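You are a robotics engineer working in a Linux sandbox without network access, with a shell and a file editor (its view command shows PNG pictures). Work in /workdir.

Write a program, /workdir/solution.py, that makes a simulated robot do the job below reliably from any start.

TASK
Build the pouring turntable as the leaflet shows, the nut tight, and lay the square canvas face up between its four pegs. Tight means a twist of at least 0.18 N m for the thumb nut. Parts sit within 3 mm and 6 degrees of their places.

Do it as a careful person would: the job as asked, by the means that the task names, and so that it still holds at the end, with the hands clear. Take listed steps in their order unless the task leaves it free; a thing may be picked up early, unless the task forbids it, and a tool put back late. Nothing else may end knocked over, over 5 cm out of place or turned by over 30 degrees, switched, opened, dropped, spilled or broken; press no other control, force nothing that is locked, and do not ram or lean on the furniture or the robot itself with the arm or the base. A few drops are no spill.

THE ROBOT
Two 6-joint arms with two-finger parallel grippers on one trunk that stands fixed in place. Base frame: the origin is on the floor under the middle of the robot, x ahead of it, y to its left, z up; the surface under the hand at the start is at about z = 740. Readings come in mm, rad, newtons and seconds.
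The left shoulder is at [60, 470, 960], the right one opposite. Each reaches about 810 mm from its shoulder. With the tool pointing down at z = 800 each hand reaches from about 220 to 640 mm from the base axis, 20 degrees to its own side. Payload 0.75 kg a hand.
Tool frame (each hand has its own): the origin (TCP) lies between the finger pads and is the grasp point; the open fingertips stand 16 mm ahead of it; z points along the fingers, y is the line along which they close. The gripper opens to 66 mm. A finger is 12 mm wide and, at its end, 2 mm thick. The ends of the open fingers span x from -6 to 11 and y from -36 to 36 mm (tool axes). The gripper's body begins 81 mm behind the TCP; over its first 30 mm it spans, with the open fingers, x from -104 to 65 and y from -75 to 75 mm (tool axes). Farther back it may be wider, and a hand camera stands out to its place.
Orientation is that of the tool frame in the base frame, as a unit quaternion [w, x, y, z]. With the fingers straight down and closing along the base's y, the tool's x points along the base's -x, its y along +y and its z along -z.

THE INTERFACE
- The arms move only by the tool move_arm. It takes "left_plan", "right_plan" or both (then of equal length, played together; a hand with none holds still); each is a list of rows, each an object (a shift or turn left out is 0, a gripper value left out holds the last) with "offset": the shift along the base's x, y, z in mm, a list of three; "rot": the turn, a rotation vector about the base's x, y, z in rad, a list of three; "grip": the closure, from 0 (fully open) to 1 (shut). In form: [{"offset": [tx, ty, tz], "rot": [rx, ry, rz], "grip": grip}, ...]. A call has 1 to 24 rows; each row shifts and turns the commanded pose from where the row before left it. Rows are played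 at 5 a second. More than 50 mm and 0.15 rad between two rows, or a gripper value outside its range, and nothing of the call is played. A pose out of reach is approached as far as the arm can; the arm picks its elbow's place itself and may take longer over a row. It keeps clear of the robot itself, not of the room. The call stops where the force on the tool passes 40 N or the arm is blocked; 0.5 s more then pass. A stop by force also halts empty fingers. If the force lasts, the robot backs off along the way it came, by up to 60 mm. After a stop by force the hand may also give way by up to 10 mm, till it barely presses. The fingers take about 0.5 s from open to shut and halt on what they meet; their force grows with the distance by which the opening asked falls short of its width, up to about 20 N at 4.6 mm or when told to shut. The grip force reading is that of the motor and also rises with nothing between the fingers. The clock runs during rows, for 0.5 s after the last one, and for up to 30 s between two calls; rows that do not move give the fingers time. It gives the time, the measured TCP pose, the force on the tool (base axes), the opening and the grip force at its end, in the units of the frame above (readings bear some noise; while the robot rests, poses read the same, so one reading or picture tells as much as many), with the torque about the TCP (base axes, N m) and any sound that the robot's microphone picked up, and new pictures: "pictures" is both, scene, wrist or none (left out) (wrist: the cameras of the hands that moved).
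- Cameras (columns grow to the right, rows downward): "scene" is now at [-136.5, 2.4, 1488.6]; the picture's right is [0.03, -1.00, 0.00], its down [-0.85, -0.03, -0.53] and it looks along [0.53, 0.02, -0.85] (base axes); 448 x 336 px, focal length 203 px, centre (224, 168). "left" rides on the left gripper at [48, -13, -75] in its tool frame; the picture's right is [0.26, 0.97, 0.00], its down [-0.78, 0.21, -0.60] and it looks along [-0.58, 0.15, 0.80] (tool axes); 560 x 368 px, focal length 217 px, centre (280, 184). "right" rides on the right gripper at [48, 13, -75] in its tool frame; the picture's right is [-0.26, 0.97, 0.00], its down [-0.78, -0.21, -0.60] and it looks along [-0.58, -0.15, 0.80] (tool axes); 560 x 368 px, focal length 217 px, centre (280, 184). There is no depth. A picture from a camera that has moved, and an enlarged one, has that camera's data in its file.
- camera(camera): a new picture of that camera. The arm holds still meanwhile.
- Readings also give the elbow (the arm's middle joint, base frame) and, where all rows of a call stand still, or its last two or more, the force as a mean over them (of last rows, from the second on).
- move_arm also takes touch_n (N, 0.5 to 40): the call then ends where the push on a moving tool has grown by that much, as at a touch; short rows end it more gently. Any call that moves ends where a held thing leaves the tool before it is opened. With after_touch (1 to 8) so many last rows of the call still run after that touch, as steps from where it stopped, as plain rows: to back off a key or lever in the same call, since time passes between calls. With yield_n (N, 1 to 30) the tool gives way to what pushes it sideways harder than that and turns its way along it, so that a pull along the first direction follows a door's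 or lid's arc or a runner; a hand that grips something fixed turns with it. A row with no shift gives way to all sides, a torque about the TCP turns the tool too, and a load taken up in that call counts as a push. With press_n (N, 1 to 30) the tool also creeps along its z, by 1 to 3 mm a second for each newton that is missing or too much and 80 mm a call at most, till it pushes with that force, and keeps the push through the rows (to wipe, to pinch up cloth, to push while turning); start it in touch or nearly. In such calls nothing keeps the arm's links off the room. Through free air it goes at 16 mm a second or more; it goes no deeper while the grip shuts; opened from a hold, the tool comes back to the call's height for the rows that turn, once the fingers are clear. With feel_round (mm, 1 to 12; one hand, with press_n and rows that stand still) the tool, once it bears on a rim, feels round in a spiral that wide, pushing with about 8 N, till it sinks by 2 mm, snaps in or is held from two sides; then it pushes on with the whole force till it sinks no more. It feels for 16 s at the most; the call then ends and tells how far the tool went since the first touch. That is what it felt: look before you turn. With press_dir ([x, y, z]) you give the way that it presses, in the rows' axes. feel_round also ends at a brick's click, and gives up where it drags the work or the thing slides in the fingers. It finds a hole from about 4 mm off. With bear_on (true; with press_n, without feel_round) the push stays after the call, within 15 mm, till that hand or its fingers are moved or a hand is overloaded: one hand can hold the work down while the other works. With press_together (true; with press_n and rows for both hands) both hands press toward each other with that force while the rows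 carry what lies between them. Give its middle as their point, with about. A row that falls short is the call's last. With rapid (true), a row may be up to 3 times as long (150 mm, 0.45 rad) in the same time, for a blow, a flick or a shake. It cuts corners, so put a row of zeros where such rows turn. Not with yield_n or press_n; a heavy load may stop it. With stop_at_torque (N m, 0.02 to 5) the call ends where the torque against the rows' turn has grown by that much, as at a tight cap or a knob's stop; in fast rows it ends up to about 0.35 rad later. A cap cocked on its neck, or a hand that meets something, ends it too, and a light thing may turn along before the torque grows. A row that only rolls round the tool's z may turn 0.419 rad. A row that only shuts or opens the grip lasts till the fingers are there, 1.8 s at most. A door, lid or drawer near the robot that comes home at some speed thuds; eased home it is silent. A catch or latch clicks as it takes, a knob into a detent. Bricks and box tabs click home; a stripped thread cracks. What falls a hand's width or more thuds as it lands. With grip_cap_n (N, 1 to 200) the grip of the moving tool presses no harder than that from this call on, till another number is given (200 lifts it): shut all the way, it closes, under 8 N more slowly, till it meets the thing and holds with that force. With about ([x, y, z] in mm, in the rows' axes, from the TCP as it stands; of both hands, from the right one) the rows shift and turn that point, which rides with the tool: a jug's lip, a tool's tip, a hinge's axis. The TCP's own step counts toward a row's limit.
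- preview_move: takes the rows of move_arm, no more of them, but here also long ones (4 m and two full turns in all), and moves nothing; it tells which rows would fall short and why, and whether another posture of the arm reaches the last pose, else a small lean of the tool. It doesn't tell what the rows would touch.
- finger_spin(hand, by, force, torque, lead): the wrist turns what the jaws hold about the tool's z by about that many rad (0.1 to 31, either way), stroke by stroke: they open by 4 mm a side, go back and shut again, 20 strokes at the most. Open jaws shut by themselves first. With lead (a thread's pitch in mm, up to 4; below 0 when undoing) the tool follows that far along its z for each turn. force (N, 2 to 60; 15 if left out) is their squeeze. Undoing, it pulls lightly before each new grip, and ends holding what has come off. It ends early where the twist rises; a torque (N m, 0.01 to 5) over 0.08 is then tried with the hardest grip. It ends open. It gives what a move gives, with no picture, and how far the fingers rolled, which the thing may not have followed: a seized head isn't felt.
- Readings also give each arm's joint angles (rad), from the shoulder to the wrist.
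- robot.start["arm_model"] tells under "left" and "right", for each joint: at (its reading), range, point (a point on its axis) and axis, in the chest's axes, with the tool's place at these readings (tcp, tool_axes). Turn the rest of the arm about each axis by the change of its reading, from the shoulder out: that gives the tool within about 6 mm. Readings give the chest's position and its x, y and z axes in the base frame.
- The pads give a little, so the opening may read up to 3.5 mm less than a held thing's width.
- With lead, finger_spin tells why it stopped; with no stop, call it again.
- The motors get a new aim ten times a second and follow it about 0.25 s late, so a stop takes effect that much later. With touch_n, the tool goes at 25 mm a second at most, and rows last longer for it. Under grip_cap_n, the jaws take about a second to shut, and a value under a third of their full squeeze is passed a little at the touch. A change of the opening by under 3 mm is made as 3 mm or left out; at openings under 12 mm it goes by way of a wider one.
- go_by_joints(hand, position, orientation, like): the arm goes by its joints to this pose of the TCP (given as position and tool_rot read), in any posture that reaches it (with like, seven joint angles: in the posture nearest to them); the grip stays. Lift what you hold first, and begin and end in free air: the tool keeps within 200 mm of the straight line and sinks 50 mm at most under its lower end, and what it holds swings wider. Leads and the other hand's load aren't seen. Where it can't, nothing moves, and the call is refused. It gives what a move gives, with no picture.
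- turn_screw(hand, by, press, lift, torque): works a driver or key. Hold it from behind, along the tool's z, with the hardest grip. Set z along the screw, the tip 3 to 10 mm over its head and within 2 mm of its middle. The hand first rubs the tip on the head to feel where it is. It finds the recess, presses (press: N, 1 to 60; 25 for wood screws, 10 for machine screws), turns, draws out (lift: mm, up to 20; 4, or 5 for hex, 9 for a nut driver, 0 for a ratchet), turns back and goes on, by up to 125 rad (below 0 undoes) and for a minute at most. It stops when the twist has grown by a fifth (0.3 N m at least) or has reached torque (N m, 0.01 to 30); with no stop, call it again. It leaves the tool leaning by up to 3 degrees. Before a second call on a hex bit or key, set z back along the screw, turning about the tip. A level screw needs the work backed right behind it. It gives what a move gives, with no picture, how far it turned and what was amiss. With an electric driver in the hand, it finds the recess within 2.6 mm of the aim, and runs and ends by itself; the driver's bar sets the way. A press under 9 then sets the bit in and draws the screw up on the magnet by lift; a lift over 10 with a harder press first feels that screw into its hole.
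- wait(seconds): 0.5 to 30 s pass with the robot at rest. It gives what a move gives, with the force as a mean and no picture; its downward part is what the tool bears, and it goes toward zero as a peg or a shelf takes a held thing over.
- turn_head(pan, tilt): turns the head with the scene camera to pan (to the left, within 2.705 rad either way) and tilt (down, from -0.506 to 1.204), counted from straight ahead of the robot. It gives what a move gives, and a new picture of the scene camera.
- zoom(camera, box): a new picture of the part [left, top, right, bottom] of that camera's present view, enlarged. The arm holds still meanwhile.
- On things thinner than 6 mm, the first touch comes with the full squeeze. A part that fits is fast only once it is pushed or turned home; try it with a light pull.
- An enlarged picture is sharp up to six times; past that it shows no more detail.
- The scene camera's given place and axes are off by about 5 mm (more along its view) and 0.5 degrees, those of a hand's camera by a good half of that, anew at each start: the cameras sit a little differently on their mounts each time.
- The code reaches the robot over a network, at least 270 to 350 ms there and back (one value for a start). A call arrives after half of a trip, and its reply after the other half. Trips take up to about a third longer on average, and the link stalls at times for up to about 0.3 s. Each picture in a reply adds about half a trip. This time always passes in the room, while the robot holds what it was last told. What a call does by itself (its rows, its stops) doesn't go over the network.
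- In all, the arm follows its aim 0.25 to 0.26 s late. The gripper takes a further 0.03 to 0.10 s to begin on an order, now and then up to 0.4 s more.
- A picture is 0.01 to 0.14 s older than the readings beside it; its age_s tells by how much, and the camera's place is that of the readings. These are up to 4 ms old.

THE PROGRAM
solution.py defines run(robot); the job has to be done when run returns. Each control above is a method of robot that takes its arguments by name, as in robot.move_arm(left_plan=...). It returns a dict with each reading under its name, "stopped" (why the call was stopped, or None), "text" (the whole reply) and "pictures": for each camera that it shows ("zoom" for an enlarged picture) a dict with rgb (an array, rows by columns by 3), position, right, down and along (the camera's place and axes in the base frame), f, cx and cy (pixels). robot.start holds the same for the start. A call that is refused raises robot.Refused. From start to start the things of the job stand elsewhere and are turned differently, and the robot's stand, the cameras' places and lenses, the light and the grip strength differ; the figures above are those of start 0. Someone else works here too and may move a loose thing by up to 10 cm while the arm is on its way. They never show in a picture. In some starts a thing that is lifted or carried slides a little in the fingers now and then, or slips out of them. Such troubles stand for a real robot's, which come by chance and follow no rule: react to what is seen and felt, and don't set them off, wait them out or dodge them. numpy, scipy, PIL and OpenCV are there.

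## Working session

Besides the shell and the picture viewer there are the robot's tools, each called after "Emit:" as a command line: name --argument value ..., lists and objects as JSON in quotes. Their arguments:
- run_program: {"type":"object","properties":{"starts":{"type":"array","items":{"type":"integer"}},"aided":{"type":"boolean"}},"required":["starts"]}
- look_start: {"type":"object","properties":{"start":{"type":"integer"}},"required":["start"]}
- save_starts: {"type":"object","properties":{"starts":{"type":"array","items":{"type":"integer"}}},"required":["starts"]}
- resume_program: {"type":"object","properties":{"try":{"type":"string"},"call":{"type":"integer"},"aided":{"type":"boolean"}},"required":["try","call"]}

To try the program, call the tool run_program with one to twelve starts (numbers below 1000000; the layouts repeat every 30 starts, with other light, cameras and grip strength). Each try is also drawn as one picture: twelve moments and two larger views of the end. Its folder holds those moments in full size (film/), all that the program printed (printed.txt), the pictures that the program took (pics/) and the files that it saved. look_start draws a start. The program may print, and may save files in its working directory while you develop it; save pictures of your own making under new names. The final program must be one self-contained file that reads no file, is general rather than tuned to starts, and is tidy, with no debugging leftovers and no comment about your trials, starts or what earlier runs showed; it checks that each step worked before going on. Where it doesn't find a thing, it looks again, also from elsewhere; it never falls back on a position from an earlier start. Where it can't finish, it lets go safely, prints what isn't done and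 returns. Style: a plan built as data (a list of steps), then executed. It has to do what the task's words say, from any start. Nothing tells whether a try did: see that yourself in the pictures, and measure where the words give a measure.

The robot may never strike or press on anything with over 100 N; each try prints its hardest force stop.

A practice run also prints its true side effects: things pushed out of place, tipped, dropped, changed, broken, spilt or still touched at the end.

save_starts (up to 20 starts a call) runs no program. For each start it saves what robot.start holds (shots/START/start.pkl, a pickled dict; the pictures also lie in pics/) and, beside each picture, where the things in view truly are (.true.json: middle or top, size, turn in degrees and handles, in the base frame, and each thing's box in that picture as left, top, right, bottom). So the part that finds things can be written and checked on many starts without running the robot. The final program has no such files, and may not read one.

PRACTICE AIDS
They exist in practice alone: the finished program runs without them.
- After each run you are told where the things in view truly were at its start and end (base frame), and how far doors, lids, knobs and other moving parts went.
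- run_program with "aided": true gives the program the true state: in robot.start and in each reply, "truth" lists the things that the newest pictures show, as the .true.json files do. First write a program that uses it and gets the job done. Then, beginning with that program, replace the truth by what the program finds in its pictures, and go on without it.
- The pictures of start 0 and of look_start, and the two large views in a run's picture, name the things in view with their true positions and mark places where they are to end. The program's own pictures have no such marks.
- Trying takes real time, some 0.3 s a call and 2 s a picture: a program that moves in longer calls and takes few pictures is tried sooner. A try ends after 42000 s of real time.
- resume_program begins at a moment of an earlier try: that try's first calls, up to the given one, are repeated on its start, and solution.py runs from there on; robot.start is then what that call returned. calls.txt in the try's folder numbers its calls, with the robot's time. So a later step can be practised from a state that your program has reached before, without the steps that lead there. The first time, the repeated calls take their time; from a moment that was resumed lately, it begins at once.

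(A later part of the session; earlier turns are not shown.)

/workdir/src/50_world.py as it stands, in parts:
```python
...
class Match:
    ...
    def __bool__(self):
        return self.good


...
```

```bash
cd /workdir; cat dev/v1.py; echo ------; cat dev/v3.py; echo ------; cat dev/rec.py; echo -----; cat dev/ex8.py; ls runs; cat listtruth.py
```

```text
import pickle,json,glob,sys,time
from PIL import Image
for f in ('10_geometry','20_arm','30_shapes','40_vision','50_world'): exec(open(f'src/{f}.py').read())
np.set_printoptions(linewidth=200,suppress=True,precision=2)
def loadlog(run):
    log=pickle.load(open(f'runs/{run}/log.pkl','rb'))
    files=sorted(f for f in glob.glob(f'runs/{run}/pics/*.png') if '/000_' not in f);i=0
    for name,kw,r in log[1:]:
        for c,p in r.get('pictures',{}).items():
            if 'rgb' not in p: p['rgb']=np.array(Image.open(files[i]).convert('RGB'))
            p['file']=files[i];i+=1
    return log
def overlay(w,view,things,s=1):
    im=cv2.resize(view.rgb.astype(np.uint8),None,fx=s,fy=s,interpolation=cv2.INTER_CUBIC)
    for t in things:
        if not t.known: continue
        P,T,seen=w.outline(view,t)
        if len(P)<2: continue
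        u,n,_,_=w.linearise(view,inverse(view.camera.pose)@t.pose,P,T);d,ww=view.nearest_edges(u,n,1.2)
        for a,b in zip(u,ww): cv2.circle(im,(int(round((a[0]+.5)*s-.5)),int(round((a[1]+.5)*s-.5))),0 if s<2 else 1,(0,255,0) if b>.25 else (255,0,0),-1)
    return im
def grid(ims,cols,out='pics/m.png'):
    H=max(i.shape[0] for i in ims);W=max(i.shape[1] for i in ims);M=np.zeros((H*((len(ims)+cols-1)//cols),W*cols,3),np.uint8)
    for i,im in enumerate(ims): M[i//cols*H:i//cols*H+im.shape[0],i%cols*W:i%cols*W+im.shape[1]]=im
    Image.fromarray(M).save(out)
NAMES={'spindle foot':'foot','square blank canvas':'canvas','blue cross arm':'blue arm','pink cross arm':'pink arm','peg block':'peg block','washer board':'washer board','turntable hub':'hub','thrust bearing':'bearing','canvas peg':'peg','steel washer':'washer','thumb nut':'nut','canvas stand block':'stand'}
def truth(s):
    seen={}
    for c in ['scene','left','right']:
        for t in json.load(open(f'shots/{s}/pics/000_{c}.true.json'))['things']: seen[(t['name'],tuple(t['centre']))]=t
    return list(seen.values())
if __name__=='__main__':
  ims=[];colours=[]
  for s in map(int,sys.argv[1:]):
    log=loadlog(f'016_start{s}')
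    class Rb: start=log[0][2]
    w=World();arms={h:Arm(Rb,h) for h in SIDES};cam={};tool={};fing={};mount={}
    head=Frame(w,None,np.eye(4),np.zeros(6));cam['scene']=Frame(w,head,np.eye(4),[4,4,7,.009,.009,.009])
    for h in SIDES:
        tool[h]=Frame(w,Flange(w,arms[h]),np.eye(4),[1,1,1,.003,.003,.003])
        mount[h]=inverse(arms[h].kinematics.tool(arms[h].q))@camera_pose(Rb.start['pictures'][h])
        cam[h]=Frame(w,tool[h],mount[h],[2.5,2.5,3.5,.006,.006,.006]);fing[h]=Thing(w,'fingers',finger_shape(66),tool[h])
    deck=Thing(w,'deck',Shape([],[box(-400,160,-600,600,700,870)],face=(900,900,0)));deck.known=True
    things=[];tr=truth(s)
    for n in NAMES:
      for t in tr:
        if t['name']==n and not t['tilt']:
            th=Thing(w,NAMES[n],SHAPES[NAMES[n]]);th.true=t;things.append(th)
            w.put(th,None,shift(*t['centre'][:2],t['foot_top_z'][0])@turn_z(np.radians(t['yaw'])),[8,8,.2,.002,.002,.05 if th.shape.period else 0])
    last={h:arms[h].q for h in SIDES}
    for name,kw,r in log[1:]:
        if 'left_position' in r:
            for h in SIDES:
                arms[h].read(r);fing[h].shape=finger_shape(arms[h].gap)
        for c,p in r.get('pictures',{}).items():
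            c=kw.get('camera',c)
            if name=='turn_head': continue
            if c=='scene': head.local=camera_pose(p)
            else:
                a=arms[c];a.q=a.kinematics.refine(a.q,camera_pose(p)@inverse(mount[c]))
                w.fade(tool[c],[1,1,1,.003,.003,.003],math.exp(-np.linalg.norm(a.q-last[c])/3));last[c]=a.q
            v=View(p,cam[c]);t0=time.time();o=[]
            for th in ([fing[c]] if c!='scene' else [])+things:
                if th.name=='stand': continue
                m=w.fit(v,th)
                if m.seen: o.append(f'{th.name[:5]}{"" if m else "!"} {m.score:.2f}/{m.surprise:.1f}')
                if m and th.name!='fingers':
                    g=np.mgrid[-1:1:9j,-1:1:9j].reshape(2,-1).T*th.shape.face[:2]
                    g=g[th.shape.covers(g[:,0],g[:,1],-2)&(np.hypot(*g.T)>th.shape.inner+1.5)]
                    X=apply(th.pose,np.c_[g,0*g[:,0]+th.shape.face[2]]);X=X[w.in_sight(v,X)]
                    if len(X)>3:
                        u=v.project(apply(inverse(v.camera.pose),X)).round().astype(int)
                        G=np.mgrid[220:600:12j,-450:450:30j,740:740:1j].reshape(3,-1).T;G=G[w.in_sight(v,G)];ug=v.project(apply(inverse(v.camera.pose),G)).round().astype(int)
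                        colours.append((s,c,th.name,v.smooth[u[:,1],u[:,0]],np.median(v.smooth[ug[:,1],ug[:,0]],0)))
            if len(sys.argv)==2: print(p['file'][-13:-4],'%.1fs'%(time.time()-t0),', '.join(o))
            if c!='scene' or len(ims)<1: ims.append(overlay(w,v,things+([fing[c]] if c!='scene' else [])))
    print(s,' '.join(f"{th.name[:4]} {th.pose[0,3]-th.true['centre'][0]:.1f},{th.pose[1,3]-th.true['centre'][1]:.1f}" for th in things))
    for h in SIDES: print('  ',h,tool[h].parent.local[:3],np.degrees(tool[h].parent.local[3:]),to_twist(inverse(mount[h])@cam[h].local)*[1,1,1,57,57,57])
  grid(ims[:9],3);pickle.dump(colours,open('dev/colours.pkl','wb'))
------
import sys;sys.argv,args=sys.argv[:1],sys.argv[1:]
src=open('dev/v1.py').read();exec(src[:src.index("if __name__")]);exec(open('src/60_hand.py').read())
ORDER=['leaflet','canvas','foot','blue arm','pink arm','peg block','washer board','hub','bearing','peg','peg','peg','peg','nut','washer']
LEVEL={'canvas':40,'peg':4,'nut':8,'washer':16}
for s in map(int,args):
    log=loadlog(f'016_start{s}');tr=truth(s)
    class Rb:
        start=log[0][2]
        def camera(**kw): return cur
    w=World();H={h:Hand(w,Rb,h) for h in SIDES}
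    scene=Camera(w,Rb,'scene',Frame(w,None,np.eye(4),np.zeros(6)),np.eye(4),[4,4,7,.009,.009,.009])
    deck=Thing(w,'deck',SHAPES['deck']);w.put(deck,None,shift(z=TABLE),np.zeros(6))
    things=[Thing(w,n,SHAPES[n]) for n in ORDER];print('start',s)
    for name,kw,r in log[1:]:
        if 'left_position' in r:
            for h in H.values(): h.arm.read(r);h.fingers.shape=finger_shape(h.arm.gap)
        if name=='turn_head' or not r.get('pictures'): continue
        c=kw.get('camera',list(r['pictures'])[0]);cur=r;t0=time.time()
        v=(scene if c=='scene' else H[c].camera).shoot();o=[]
        if c!='scene': w.fit(v,H[c].fingers)
        for th in things:
            if th.known:
                m=w.fit(v,th)
                if m.seen and (not m or m.surprise>3.5): o.append(f'{th.name}{"" if m else "!"} {m.score:.2f}/{m.surprise:.1f}')
        for th in things:
            if th.known: continue
            for T in w.candidates(v,th,TABLE+LEVEL.get(th.name,0)):
                if any(o_.known and o_.name not in('peg block','washer board','leaflet','canvas') and apart(o_.pose,T)<20 for o_ in things): continue
                yaw=.08 if th.shape.period else 0
                w.put(th,None,T,[25,25,2 if th.name=='peg' else .3,.003,.003,yaw])
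                m=w.fit(v,th,search=[3,3,0,0,0,yaw/2])
                o.append(f'{"+" if m else "x"}{th.name} {T[0,3]:.0f},{T[1,3]:.0f} {m.score:.2f}')
                if m: break
                th.known=False
        if o: print('  ',c,'%.1fs'%(time.time()-t0),'; '.join(o))
    for th in things:
        d=min([apart(th.pose,np.array(t['centre'])) for t in tr if NAMES.get(t['name'])==th.name]+[999])
        if not th.known or (d>5 and th.name!='leaflet'): print('   ??',th.name,th.known,th.pose[:3,3],round(d))
------

# ---- development recorder
import pickle as _pickle
np.set_printoptions(linewidth=200,suppress=True,precision=2)
class Rec:
    def __init__(s,robot):
        s._r=robot; s.start=robot.start; s.Refused=robot.Refused; s.log=[('start',{},robot.start)]
    def __getattr__(s,name):
        def f(**kw):
            r=getattr(s._r,name)(**kw)
            s.log.append((name,kw,{k:(v if k!='pictures' else {c:{a:b for a,b in p.items() if a!='rgb'} for c,p in v.items()}) for k,v in r.items()}))
            return r
        return f
    def save(s): _pickle.dump(s.log,open('log.pkl','wb'))
-----
DOWN=turn_y(math.pi)
def run(robot):
    robot=Rec(robot)
    A={h:Arm(robot,h) for h in SIDES};S={'left':1,'right':-1}
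    for h in SIDES: A[h].drive([A[h].kinematics.solve(shift(330,450*S[h],980)@DOWN)],speed=48)
    p=robot.turn_head(pan=0,tilt=1.0)['pictures']['scene']
    X=np.array([[x,y,740] for x in (180,680) for y in (-470,450)])-p['position']
    u=np.c_[X@p['right'],X@p['down']]/(X@p['along'])[:,None]*p['f']+[p['cx'],p['cy']]
    lo,hi=u.min(0),u.max(0);print(lo,hi)
    w=112;h_=84
    for x in np.linspace(lo[0],hi[0]-w,3):
        for y in np.linspace(lo[1],hi[1]-h_,2): robot.zoom(camera='scene',box=[x,y,x+w,y+h_])
    for h in SIDES:
        a=A[h];k=a.kinematics
        a.drive([k.solve(shift(300,330*S[h],940)@turn_z(-1.2*S[h])@DOWN)],speed=48,pictures='wrist')
        a.play([{'grip':.5},{},{}],pictures='wrist')
        a.play([{'grip':.85},{},{}],pictures='wrist')
        a.drive([k.solve(shift(300,130*S[h],940)@turn_z(1.0*S[h])@DOWN)],speed=48)
        a.play([{'grip':0},{},{}],pictures='wrist')
        a.drive([k.solve(shift(330,450*S[h],980)@DOWN)],speed=48)
    robot.save()
002_start1
003_start0
004_start0
005_start0
006_start0
007_start1
007_start2
007_start3
007_start9
008_start0
009_start0
010_start0
011_start0
012_start0
012_start1
013_start1
014_start1
015_start0
015_start1
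016_start10
016_start13
016_start18
016_start4
016_start5
016_start7
import json,sys,glob
for s in range(int(sys.argv[1]),int(sys.argv[2])):
    seen={}
    for c in ['scene','left','right']:
        for t in json.load(open(f'shots/{s}/pics/000_{c}.true.json'))['things']:
            seen[(t['name'],tuple(t['centre']))]=t
    print('== start',s)
    print('; '.join(f"{k[0].replace('canvas peg','peg')} {[int(x) for x in k[1]]} y{t['yaw']:.0f}"+(f" t{t['tilt']}" if t['tilt'] else '')+('' if k[0]!='canvas peg' else f" z{t['foot_top_z']}") for k,t in sorted(seen.items())))
```

View /workdir/start0/pics/000_scene.png

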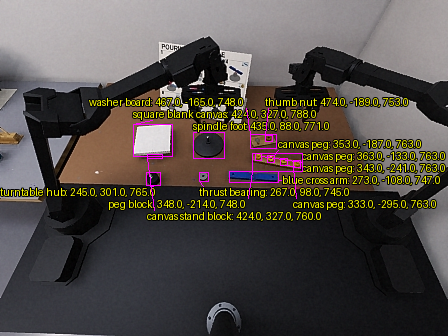

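```bash
cd /workdir; sed -i 's/        return self.good$/        return bool(self.good)/' src/50_world.py; time python3 dev/v3.py 4 5 7 10 13 18 2>&1 | cut -c1-330
```

```text
start 4
   scene 5.0s +leaflet 582,15 0.92; +canvas 408,246 0.92; +foot 294,36 0.57; +hub 591,48 0.48; xbearing 250,51 0.12; xbearing 592,2 0.00; xbearing 538,208 0.00; xbearing 573,75 0.00; xbearing 244,34 0.12; +washer 530,210 0.45
   scene 3.5s xbearing 250,57 0.13; xbearing 594,-2 0.00; xbearing 244,38 0.12; xbearing 573,76 0.00; xbearing 544,186 0.00
   scene 4.1s +blue arm 273,-207 0.81; +peg block 351,-210 0.81; +washer board 477,-132 0.82; xbearing 634,-164 0.00; xbearing 254,64 0.11; xbearing 543,189 0.00; xbearing 590,10 0.00; xbearing 244,33 0.12; +peg 357,-128 0.74; +peg 350,-237 0.73; +peg 352,-182 0.72; +nut 470,-174 0.71
   scene 1.4s xbearing 636,-166 0.00; xbearing 544,188 0.00; xbearing 254,66 0.13; xbearing 590,10 0.00; xbearing 572,84 0.00
   scene 1.5s xbearing 638,-168 0.00; xbearing 597,-16 0.00; xbearing 621,-108 0.00; xbearing 603,-38 0.00; xbearing 628,-138 0.00; +peg 310,-348 0.75
   scene 1.1s xbearing 636,-166 0.00; xbearing 597,-16 0.00; xbearing 609,-62 0.00; xbearing 626,-126 0.00; xbearing 620,-102 0.00
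   left 1.5s hub! 0.32/0.4; xbearing 573,76 0.00; xbearing 556,142 0.00; xbearing 568,96 0.00; xbearing 204,186 0.00; xbearing 552,160 0.00
   left 1.1s +bearing 208,183 0.83
   right 0.8s +pink arm 192,-189 0.35
   right 0.1s pink arm! 0.32/0.5
   right 0.1s pink arm! 0.32/0.8
   right 0.1s pink arm! 0.24/1.2
   ?? pink arm True [ 193.13 -185.07  740.  ] 999
   ?? hub True [592.35  48.4  739.9 ] 173
   ?? washer True [530.87 213.58 756.  ] 314
start 5
   scene 5.1s +leaflet 591,39 0.92; +canvas 390,309 0.93; +foot 354,33 0.60; +hub 219,141 0.75; +bearing 240,297 0.84; xwasher 298,46 0.26; +washer 567,231 0.50
   scene 4.2s +blue arm 264,-210 0.82; +peg block 345,-195 0.83; +washer board 498,-132 0.88; +peg 366,-112 0.72; +peg 342,-220 0.74; +peg 354,-168 0.74; +nut 498,-159 0.76
   scene 1.1s +peg 330,-274 0.72
   right 0.8s +pink arm 192,-213 0.80
   ?? canvas True [396.   305.78 779.95] 5
   ?? foot True [359.44  29.36 740.21] 6
   ?? blue arm True [ 267.46 -211.95  739.92] 6
   ?? pink arm True [ 195.01 -209.14  739.97] 999
   ?? peg block True [ 348.56 -196.74  740.05] 6
   ?? washer board True [ 501.84 -135.54  739.91] 6
   ?? bearing True [241.03 295.88 740.06] 5
   ?? peg True [ 367.48 -116.13  743.97] 6
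   ?? peg True [ 342.35 -223.54  743.87] 6
   ?? peg True [ 354.76 -169.83  744.18] 6
   ?? peg True [ 329.82 -277.27  743.82] 6
   ?? nut True [ 501.41 -160.78  748.02] 7
   ?? washer True [569.15 229.07 756.  ] 341
start 7
   scene 5.1s +leaflet 648,24 0.87; +canvas 471,264 0.77; +foot 483,-12 0.71; +hub 242,138 0.86; +bearing 336,126 0.90; xwasher 642,-21 0.00; +washer 638,6 0.47
   scene 4.3s +blue arm 324,-222 0.86; +peg block 408,-246 0.80; +washer board 546,-216 0.90; +peg 412,-164 0.74; +peg 411,-274 0.74; +peg 411,-219 0.77; +nut 540,-240 0.81
   scene 1.1s +pink arm 351,-429 0.87; +peg 410,-328 0.77
   left 0.1s canvas 0.60/4.8; foot! 0.30/1.3; blue arm! 0.39/2.6; hub! 0.28/0.2; bearing! 0.31/0.5; peg! 0.31/0.9; peg! 0.19/0.9; peg! 0.35/1.2; peg! 0.22/0.6
   left 0.1s foot! 0.29/1.1; bearing! 0.26/0.3; peg! 0.26/0.8; nut! 0.49/0.4
   left 0.0s bearing 0.79/3.5
   right 0.1s canvas 0.44/3.7; foot! 0.28/1.5; blue arm 0.79/5.2; pink arm! 0.19/2.7; bearing! 0.36/0.6; peg! 0.31/0.7; peg! 0.31/0.7
   right 0.1s foot! 0.21/1.0; blue arm 0.77/4.0; pink arm! 0.15/1.1; peg! 0.24/0.7; peg! 0.28/0.6
   right 0.0s pink arm! 0.13/0.9; peg! 0.28/0.5
   right 0.1s foot! 0.17/1.8; blue arm 0.64/4.3; pink arm! 0.31/0.9; peg! 0.32/1.3; peg! 0.32/0.8
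   ?? canvas True [468.1  258.64 780.1 ] 7
   ?? pink arm True [ 359.31 -437.08  739.98] 6
   ?? hub True [244.7  135.18 739.93] 6
   ?? bearing True [335.17 121.86 740.11] 6
   ?? nut True [ 544.62 -245.14  748.  ] 999
   ?? washer True [640.43   2.51 756.  ] 999
start 10
   scene 4.7s +leaflet 540,87 0.42; +canvas 525,219 0.90; +foot 519,-15 0.64; +hub 324,20 0.43; +bearing 390,255 0.84
   scene 4.3s +blue arm 393,-258 0.81; +pink arm 300,-264 0.83; +peg block 447,-231 0.75; +washer board 537,-237 0.88; +peg 450,-260 0.72; +peg 453,-148 0.72; +peg 453,-204 0.75; +nut 530,-261 0.75; +washer 542,-207 0.73
   scene 0.6s +peg 434,-380 0.49
   left 0.1s canvas! 0.04/1.8; foot! 0.11/1.6; blue arm! 0.54/2.4; pink arm! 0.36/3.4; washer board! 0.00/0.1; hub! 0.16/1.6; peg! 0.10/0.8; peg! 0.45/0.3; peg! 0.06/0.2; nut! 0.00/0.0
   left 0.1s foot! 0.13/1.2; blue arm! 0.51/0.9; washer board! 0.00/0.0; hub! 0.12/1.6; peg! 0.11/0.7; peg! 0.51/0.5; peg! 0.01/0.2; nut! 0.00/0.0
   left 0.0s bearing! 0.31/1.7
   right 0.2s leaflet! 0.29/4.0; blue arm 0.82/3.8
   ?? canvas True [515.67 226.88 779.87] 14
   ?? foot True [518.93  -5.05 740.2 ] 8
   ?? blue arm True [ 393.6  -253.01  739.93] 6
   ?? peg block True [ 449.27 -228.49  740.14] 6
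   ?? washer board True [ 533.52 -232.45  739.98] 7
   ?? hub True [325.12  29.39 739.94] 6
   ?? bearing True [387.19 265.3  739.98] 8
   ?? peg True [ 448.12 -255.93  744.37] 7
   ?? peg True [ 452.74 -146.12  744.46] 7
   ?? peg True [ 450.65 -200.95  744.21] 7
   ?? nut True [ 528.85 -257.37  748.  ] 7
   ?? washer True [ 540.02 -203.45  756.  ] 8
start 13
   scene 4.7s +leaflet 567,9 0.90; +canvas 411,315 0.91; +foot 456,102 0.62; xwasher board 366,309 0.28; +hub 585,28 0.47; xbearing 376,408 0.00; xbearing 570,198 0.00; xbearing 576,-15 0.00; xbearing 572,153 0.00; xbearing 573,81 0.00; xnut 357,291 0.23; +washer 370,411 0.39
   scene 3.6s +washer board 369,294 0.49; xbearing 570,200 0.00; xbearing 576,-16 0.00; xbearing 573,99 0.00; xbearing 573,60 0.00; xbearing 570,171 0.00
   scene 3.5s +blue arm 279,-180 0.79; +peg block 351,-126 0.83; xbearing 580,-192 0.00; xbearing 567,196 0.00; xbearing 574,-26 0.00; xbearing 573,-4 0.00; xbearing 570,99 0.00; +peg 350,-44 0.68; +peg 351,-99 0.69; +peg 354,-153 0.66; +nut 429,-152 0.68
   scene 1.3s xbearing 567,196 0.00; xbearing 580,-192 0.00; xbearing 578,-104 0.00; xbearing 572,63 0.00; xbearing 573,-6 0.00
   scene 1.4s xbearing 580,-194 0.00; xbearing 574,-33 0.00; xbearing 573,-12 0.00; xbearing 578,-128 0.00; xbearing 579,-166 0.00; +peg 315,-402 0.71
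   scene 1.0s xbearing 573,-12 0.00; xbearing 580,-195 0.00; xbearing 578,-142 0.00; xbearing 574,-45 0.00; xbearing 578,-160 0.00
   left 1.3s washer board! 0.30/0.5; hub! 0.32/0.6; washer! 0.30/1.3; xbearing 568,180 0.00; xbearing 572,57 0.00; xbearing 572,99 0.00; xbearing 570,135 0.00
   left 1.0s canvas 0.87/4.3; washer! 0.20/0.7; xbearing 573,64 0.00; xbearing 387,392 0.00; xbearing 364,390 0.22; xbearing 567,81 0.00
   left 0.8s washer board! 0.29/0.5; washer! 0.16/1.5; +bearing 387,392 0.36
   left 0.5s washer board! 0.39/2.8
   right 0.7s +pink arm 201,-216 0.88
   right 0.1s hub! 0.29/0.4
   ?? washer board True [377.05 294.55 739.99] 420
   ?? hub True [585.1   27.62 740.02] 318
   ?? bearing True [378.42 394.83 739.99] 999
   ?? washer True [373.07 410.22 756.  ] 509
start 18
   scene 4.2s +leaflet 600,135 0.91; +canvas 321,270 0.93; xfoot 357,30 0.14; +hub 609,150 0.47; +bearing 500,156 0.88; +washer 582,321 0.45
   scene 2.9s xfoot 369,30 0.19
   scene 3.9s +foot 363,6 0.57; +blue arm 273,-237 0.62; +peg block 351,-222 0.84; +washer board 489,-186 0.89; +peg 350,-196 0.71; +peg 344,-141 0.70; +nut 500,-210 0.71
   scene 1.4s +peg 356,-252 0.73; +peg 408,-394 0.76
   right 0.8s +pink arm 201,-204 0.54
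   right 0.1s peg! 0.32/1.0
   ?? blue arm True [ 278.37 -239.57  739.94] 6
   ?? pink arm True [ 204.82 -201.23  739.91] 35
   ?? hub True [606.69 157.74 739.98] 367
   ?? washer True [579.32 324.23 756.  ] 488
real	1m49.610s
user	2m48.780s
sys	0m1.195s
```

```bash
cd /workdir; python3 listtruth.py 0 20 | sed 's/canvas stand block/stand/; s/square blank canvas/canvas/; s/ cross arm//g; s/thrust bearing/bearing/; s/turntable hub/hub/; s/spindle foot/foot/; s/steel washer/washer/; s/thumb nut/nut/; s/ z\[744, 782\]//g; s/, /,/g' | sed -E 's/(peg|hub|bearing|foot|washer|nut) (\[[^]]*\]) y-?[0-9]+/\1\2/g; s/stand [^;]*; //'
```

```text
== start 0
blue [273,-108,747] y87; peg[333,-295,763] z[744.0,782.0]; peg[343,-241,763] z[744.0,782.0]; peg[353,-187,763] z[744.0,782.0]; peg[363,-133,763] z[744.0,782.0]; peg block [348,-214,748] y-101; foot[435,88,771]; canvas [424,327,788] y-82; washer[459,-136,757]; bearing[267,98,745]; nut[474,-189,753]; hub[245,301,765]; washer board [467,-165,748] y-75
== start 1
blue [320,-379,747] y-89; peg[385,-186,763] z[744.0,782.0]; peg[388,-240,763] z[744.0,782.0]; peg[392,-295,763] z[744.0,782.0]; peg[396,-350,763] z[744.0,782.0]; leaflet [664,65,873] y-91; peg block [390,-268,748] y-86; pink [247,-329,747] y-87; foot[344,-26,771]; canvas [337,189,788] y-84; washer[555,-243,757]; bearing[523,-56,745]; nut[563,-297,753]; hub[344,352,765]; washer board [559,-273,748] y-82
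== start 2
blue [369,-142,747] y-90; peg[444,-183,763] z[744.0,782.0]; peg[450,-129,763] z[744.0,782.0]; peg[456,-376,759] z[740.0,778.0]; peg[456,-74,763] z[744.0,782.0]; peg block [447,-156,748] y-96; pink [296,-191,747] y-92; foot[515,95,771]; canvas [520,285,788] y-96; washer[610,-69,757]; bearing[390,299,745]; nut[599,-123,753]; hub[310,244,765]; washer board [604,-98,748] y-101
== start 3
blue [312,-251,747] y91; peg[388,-218,763] z[744.0,782.0]; peg[388,-163,763] z[744.0,782.0]; peg[388,-108,763] z[744.0,782.0]; peg[508,-278,759] z[740.0,778.0]; leaflet [759,111,873] y-87; peg block [388,-190,748] y-90; pink [253,-190,747] y-88; foot[507,0,771]; canvas [419,258,788] y-79; washer[561,-141,757]; bearing[593,180,745]; nut[548,-204,753]; hub[275,92,765]; washer board [545,-167,748] y-122
== start 4
blue [280,-203,747] y-84; peg[315,-346,759] z[740.0,778.0]; peg[352,-233,763] z[744.0,782.0]; peg[356,-178,763] z[744.0,782.0]; peg[360,-123,763] z[744.0,782.0]; leaflet [676,50,873] y-75; peg block [354,-205,748] y-94; foot[299,42,771]; canvas [415,253,788] y-115; washer[480,-96,757]; bearing[209,186,745]; nut[474,-170,753]; hub[427,100,765]; washer board [482,-126,748] y-86
== start 5
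blue [262,-210,747] y89; peg[324,-275,763] z[744.0,782.0]; peg[337,-222,763] z[744.0,782.0]; peg[349,-168,763] z[744.0,782.0]; peg[362,-115,763] z[744.0,782.0]; peg block [343,-195,748] y-103; foot[354,31,771]; canvas [391,306,788] y-104; washer[497,-104,757]; bearing[236,296,745]; nut[495,-159,753]; hub[216,142,765]; washer board [496,-134,748] y-92
== start 6
blue [269,-238,747] y-86; peg[349,-132,763] z[744.0,782.0]; peg[352,-187,763] z[744.0,782.0]; peg[355,-242,763] z[744.0,782.0]; peg[440,-373,759] z[740.0,778.0]; leaflet [627,54,873] y-100; peg block [354,-214,748] y-86; foot[361,11,771]; canvas [393,249,788] y-79; washer[443,-156,757]; bearing[284,332,745]; nut[442,-211,753]; hub[230,147,765]; washer board [442,-186,748] y-91
== start 7
blue [330,-223,747] y-92; peg[412,-330,763] z[744.0,782.0]; peg[413,-275,763] z[744.0,782.0]; peg[414,-220,763] z[744.0,782.0]; peg[415,-165,763] z[744.0,782.0]; peg block [413,-248,748] y-91; pink [357,-432,747] y152; foot[494,-16,771]; canvas [475,261,788] y-109; bearing[340,126,745]; hub[249,140,765]; washer board [552,-219,748] y-107
== start 8
blue [271,-212,747] y-89; peg[321,-337,759] z[740.0,778.0]; peg[332,-110,763] z[744.0,782.0]; peg[335,-164,763] z[744.0,782.0]; peg[337,-219,763] z[744.0,782.0]; leaflet [701,172,873] y-83; peg block [336,-192,748] y-87; foot[341,27,771]; canvas [390,304,788] y-65; washer[492,-113,757]; bearing[379,201,745]; nut[453,-157,753]; hub[272,154,765]; washer board [483,-142,748] y-107
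== start 9
blue [313,-167,747] y-89; peg[404,-242,763] z[744.0,782.0]; peg[410,-187,763] z[744.0,782.0]; peg[415,-133,763] z[744.0,782.0]; peg[458,-371,759] z[740.0,778.0]; peg block [407,-215,748] y-95; pink [259,-175,747] y-92; foot[462,21,771]; canvas [463,273,788] y-113; washer[542,-134,757]; bearing[404,161,745]; nut[543,-203,753]; hub[309,249,765]; washer board [542,-164,748] y-89
== start 10
blue [393,-247,747] y-91; peg[441,-377,754] t127 z[730.0,778.0]; peg[448,-249,763] z[744.0,782.0]; peg[450,-194,763] z[744.0,782.0]; peg[452,-139,763] z[744.0,782.0]; peg block [449,-222,748] y-92; pink [297,-256,747] y-86; foot[516,2,771]; canvas [523,239,788] y-69; washer[539,-196,757]; bearing[381,270,745]; nut[529,-250,753]; hub[328,35,765]; washer board [534,-225,748] y-101
== start 11
blue [378,-225,747] y91; peg[439,-332,763] z[744.0,782.0]; peg[442,-277,763] z[744.0,782.0]; peg[446,-222,763] z[744.0,782.0]; peg[450,-167,763] z[744.0,782.0]; peg block [444,-249,748] y-94; pink [316,-228,747] y-96; foot[436,18,771]; canvas [508,318,788] y-70; washer[575,-46,757]; bearing[554,99,745]; nut[583,-94,753]; hub[464,175,765]; washer board [586,-73,748] y-68
== start 12
blue [369,-205,747] y-86; peg[432,-90,763] z[744.0,782.0]; peg[436,-145,763] z[744.0,782.0]; peg[439,-200,763] z[744.0,782.0]; peg[538,-274,759] z[740.0,778.0]; peg block [437,-173,748] y-86; pink [306,-162,747] y-93; foot[400,47,771]; canvas [570,248,788] y-109; bearing[457,222,745]; nut[536,-126,753]; hub[304,372,765]; washer board [556,-98,748] y-76
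== start 13
blue [287,-177,747] y-88; peg[320,-403,759] z[740.0,778.0]; peg[355,-42,763] z[744.0,782.0]; peg[356,-97,763] z[744.0,782.0]; peg[358,-152,763] z[744.0,782.0]; leaflet [668,5,873] y-88; peg block [357,-124,748] y-88; pink [204,-212,747] y-92; foot[465,104,771]; canvas [422,315,788] y-88; washer[469,-90,757]; nut[435,-151,753]; hub[285,132,765]; washer board [457,-118,748] y-113
== start 14
blue [280,-178,747] y-90; peg[308,-385,759] z[740.0,778.0]; peg[334,-122,763] z[744.0,782.0]; peg[337,-177,763] z[744.0,782.0]; peg[340,-232,763] z[744.0,782.0]; leaflet [667,172,873] y-85; peg block [339,-205,748] y-87; foot[441,53,771]; canvas [433,268,788] y-109; washer[468,-180,757]; bearing[280,253,745]; nut[440,-233,753]; hub[219,163,765]; washer board [465,-209,748] y-96
== start 15
blue [370,-182,747] y-95; peg[431,-91,763] z[744.0,782.0]; peg[434,-146,763] z[744.0,782.0]; peg[437,-201,763] z[744.0,782.0]; peg[497,-254,759] z[740.0,778.0]; peg block [436,-173,748] y-87; pink [296,-232,747] y-98; foot[392,30,771]; canvas [471,299,788] y-72; washer[567,-57,757]; bearing[432,395,745]; hub[526,137,765]; washer board [582,-83,748] y-60
== start 16
blue [301,-158,747] y-89; peg[237,-364,759] z[740.0,778.0]; peg[358,-104,763] z[744.0,782.0]; peg[361,-159,763] z[744.0,782.0]; peg[364,-214,763] z[744.0,782.0]; peg block [362,-186,748] y-87; pink [234,-163,747] y-89; foot[438,41,771]; canvas [439,270,788] y-102; bearing[310,199,745]; nut[509,-191,753]; hub[263,110,765]; washer board [507,-166,748] y-84
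== start 17
blue [282,-248,747] y-92; peg[346,-285,763] z[744.0,782.0]; peg[348,-230,763] z[744.0,782.0]; peg[350,-175,763] z[744.0,782.0]; peg[433,-396,759] z[740.0,778.0]; peg block [347,-258,748] y-92; pink [222,-259,747] y-95; foot[327,-8,771]; canvas [467,231,788] y-83; washer[474,-142,757]; bearing[338,291,745]; nut[455,-194,753]; hub[483,-50,765]; washer board [464,-170,748] y-110
== start 18
blue [281,-245,747] y-86; peg[349,-137,763] z[744.0,782.0]; peg[354,-192,763] z[744.0,782.0]; peg[359,-247,763] z[744.0,782.0]; peg[415,-392,759] z[740.0,778.0]; leaflet [692,134,873] y-87; peg block [356,-219,748] y-85; pink [205,-166,747] y-85; foot[371,11,771]; canvas [320,269,788] y-91; washer[484,-154,757]; bearing[501,161,745]; nut[505,-205,753]; hub[244,105,765]; washer board [496,-182,748] y-67
== start 19
blue [328,-197,747] y-90; peg[393,-370,763] z[744.0,782.0]; peg[396,-315,763] z[744.0,782.0]; peg[400,-261,763] z[744.0,782.0]; peg[403,-206,763] z[744.0,782.0]; leaflet [757,111,873] y-79; peg block [398,-288,748] y-94; pink [272,-233,747] y-88; foot[501,25,771]; canvas [502,241,788] y-115; bearing[372,-14,745]; nut[497,-233,753]; hub[252,189,765]; washer board [514,-191,748] y-100
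```

```bash
cd /workdir; ls runs/016_start4/pics | head -50 | tr '\n' ' '; cat dev/mont.py; python3 dev/mont.py pics/m.png 3 1 $(ls runs/016_start4/pics/*zoom*.png | head -6)
```

```text
000_left.json 000_left.png 000_right.json 000_right.png 000_scene.json 000_scene.png 004_scene.json 004_scene.png 005_zoom.json 005_zoom.png 006_zoom.json 006_zoom.png 007_zoom.json 007_zoom.png 008_zoom.json 008_zoom.png 009_zoom.json 009_zoom.png 010_zoom.json 010_zoom.png 011_left.json 011_left.png 013_left.json 013_left.png 014_left.json 014_left.png 018_left.json 018_left.png 021_right.json 021_right.png 022_right.json 022_right.png 023_right.json 023_right.png 028_right.json 028_right.png import sys,glob
from PIL import Image, ImageDraw
def mont(files,out,cols=3,scale=1.0):
    ims=[Image.open(f).convert('RGB') for f in files]
    W=max(i.size[0] for i in ims);H=max(i.size[1] for i in ims)
    rows=(len(ims)+cols-1)//cols
    M=Image.new('RGB',(W*cols,H*rows))
    for i,im in enumerate(ims):
        ImageDraw.Draw(im).text((3,3),files[i].split('/')[-1][:-4],fill=(0,255,0))
        M.paste(im,((i%cols)*W,(i//cols)*H))
    if scale!=1: M=M.resize((int(M.size[0]*scale),int(M.size[1]*scale)),Image.LANCZOS)
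    M.save(out)
if __name__=='__main__':
    mont(sys.argv[4:],sys.argv[1],int(sys.argv[2]),float(sys.argv[3]))
```

View /workdir/pics/m.png

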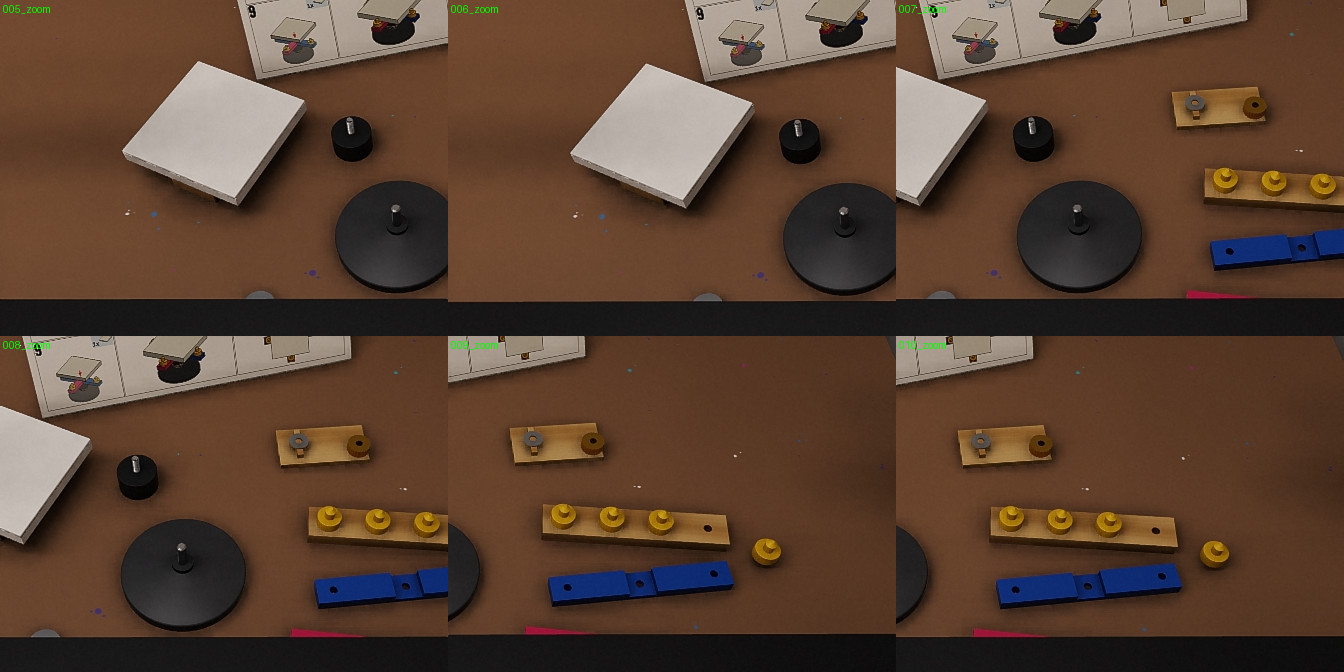

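```bash
cd /workdir; python3 dev/mont.py pics/m.png 3 0.9 runs/016_start7/pics/{011_left,018_left,021_right}.png runs/016_start10/pics/{011_left,018_left,021_right}.png runs/016_start18/pics/{011_left,018_left,021_right}.png; ls runs/016_start7/pics | grep png | tr '\n' ' '
```

```text
000_left.png 000_right.png 000_scene.png 004_scene.png 005_zoom.png 006_zoom.png 007_zoom.png 008_zoom.png 009_zoom.png 010_zoom.png 011_left.png 013_left.png 014_left.png 018_left.png 021_right.png 022_right.png 023_right.png 028_right.png 
```

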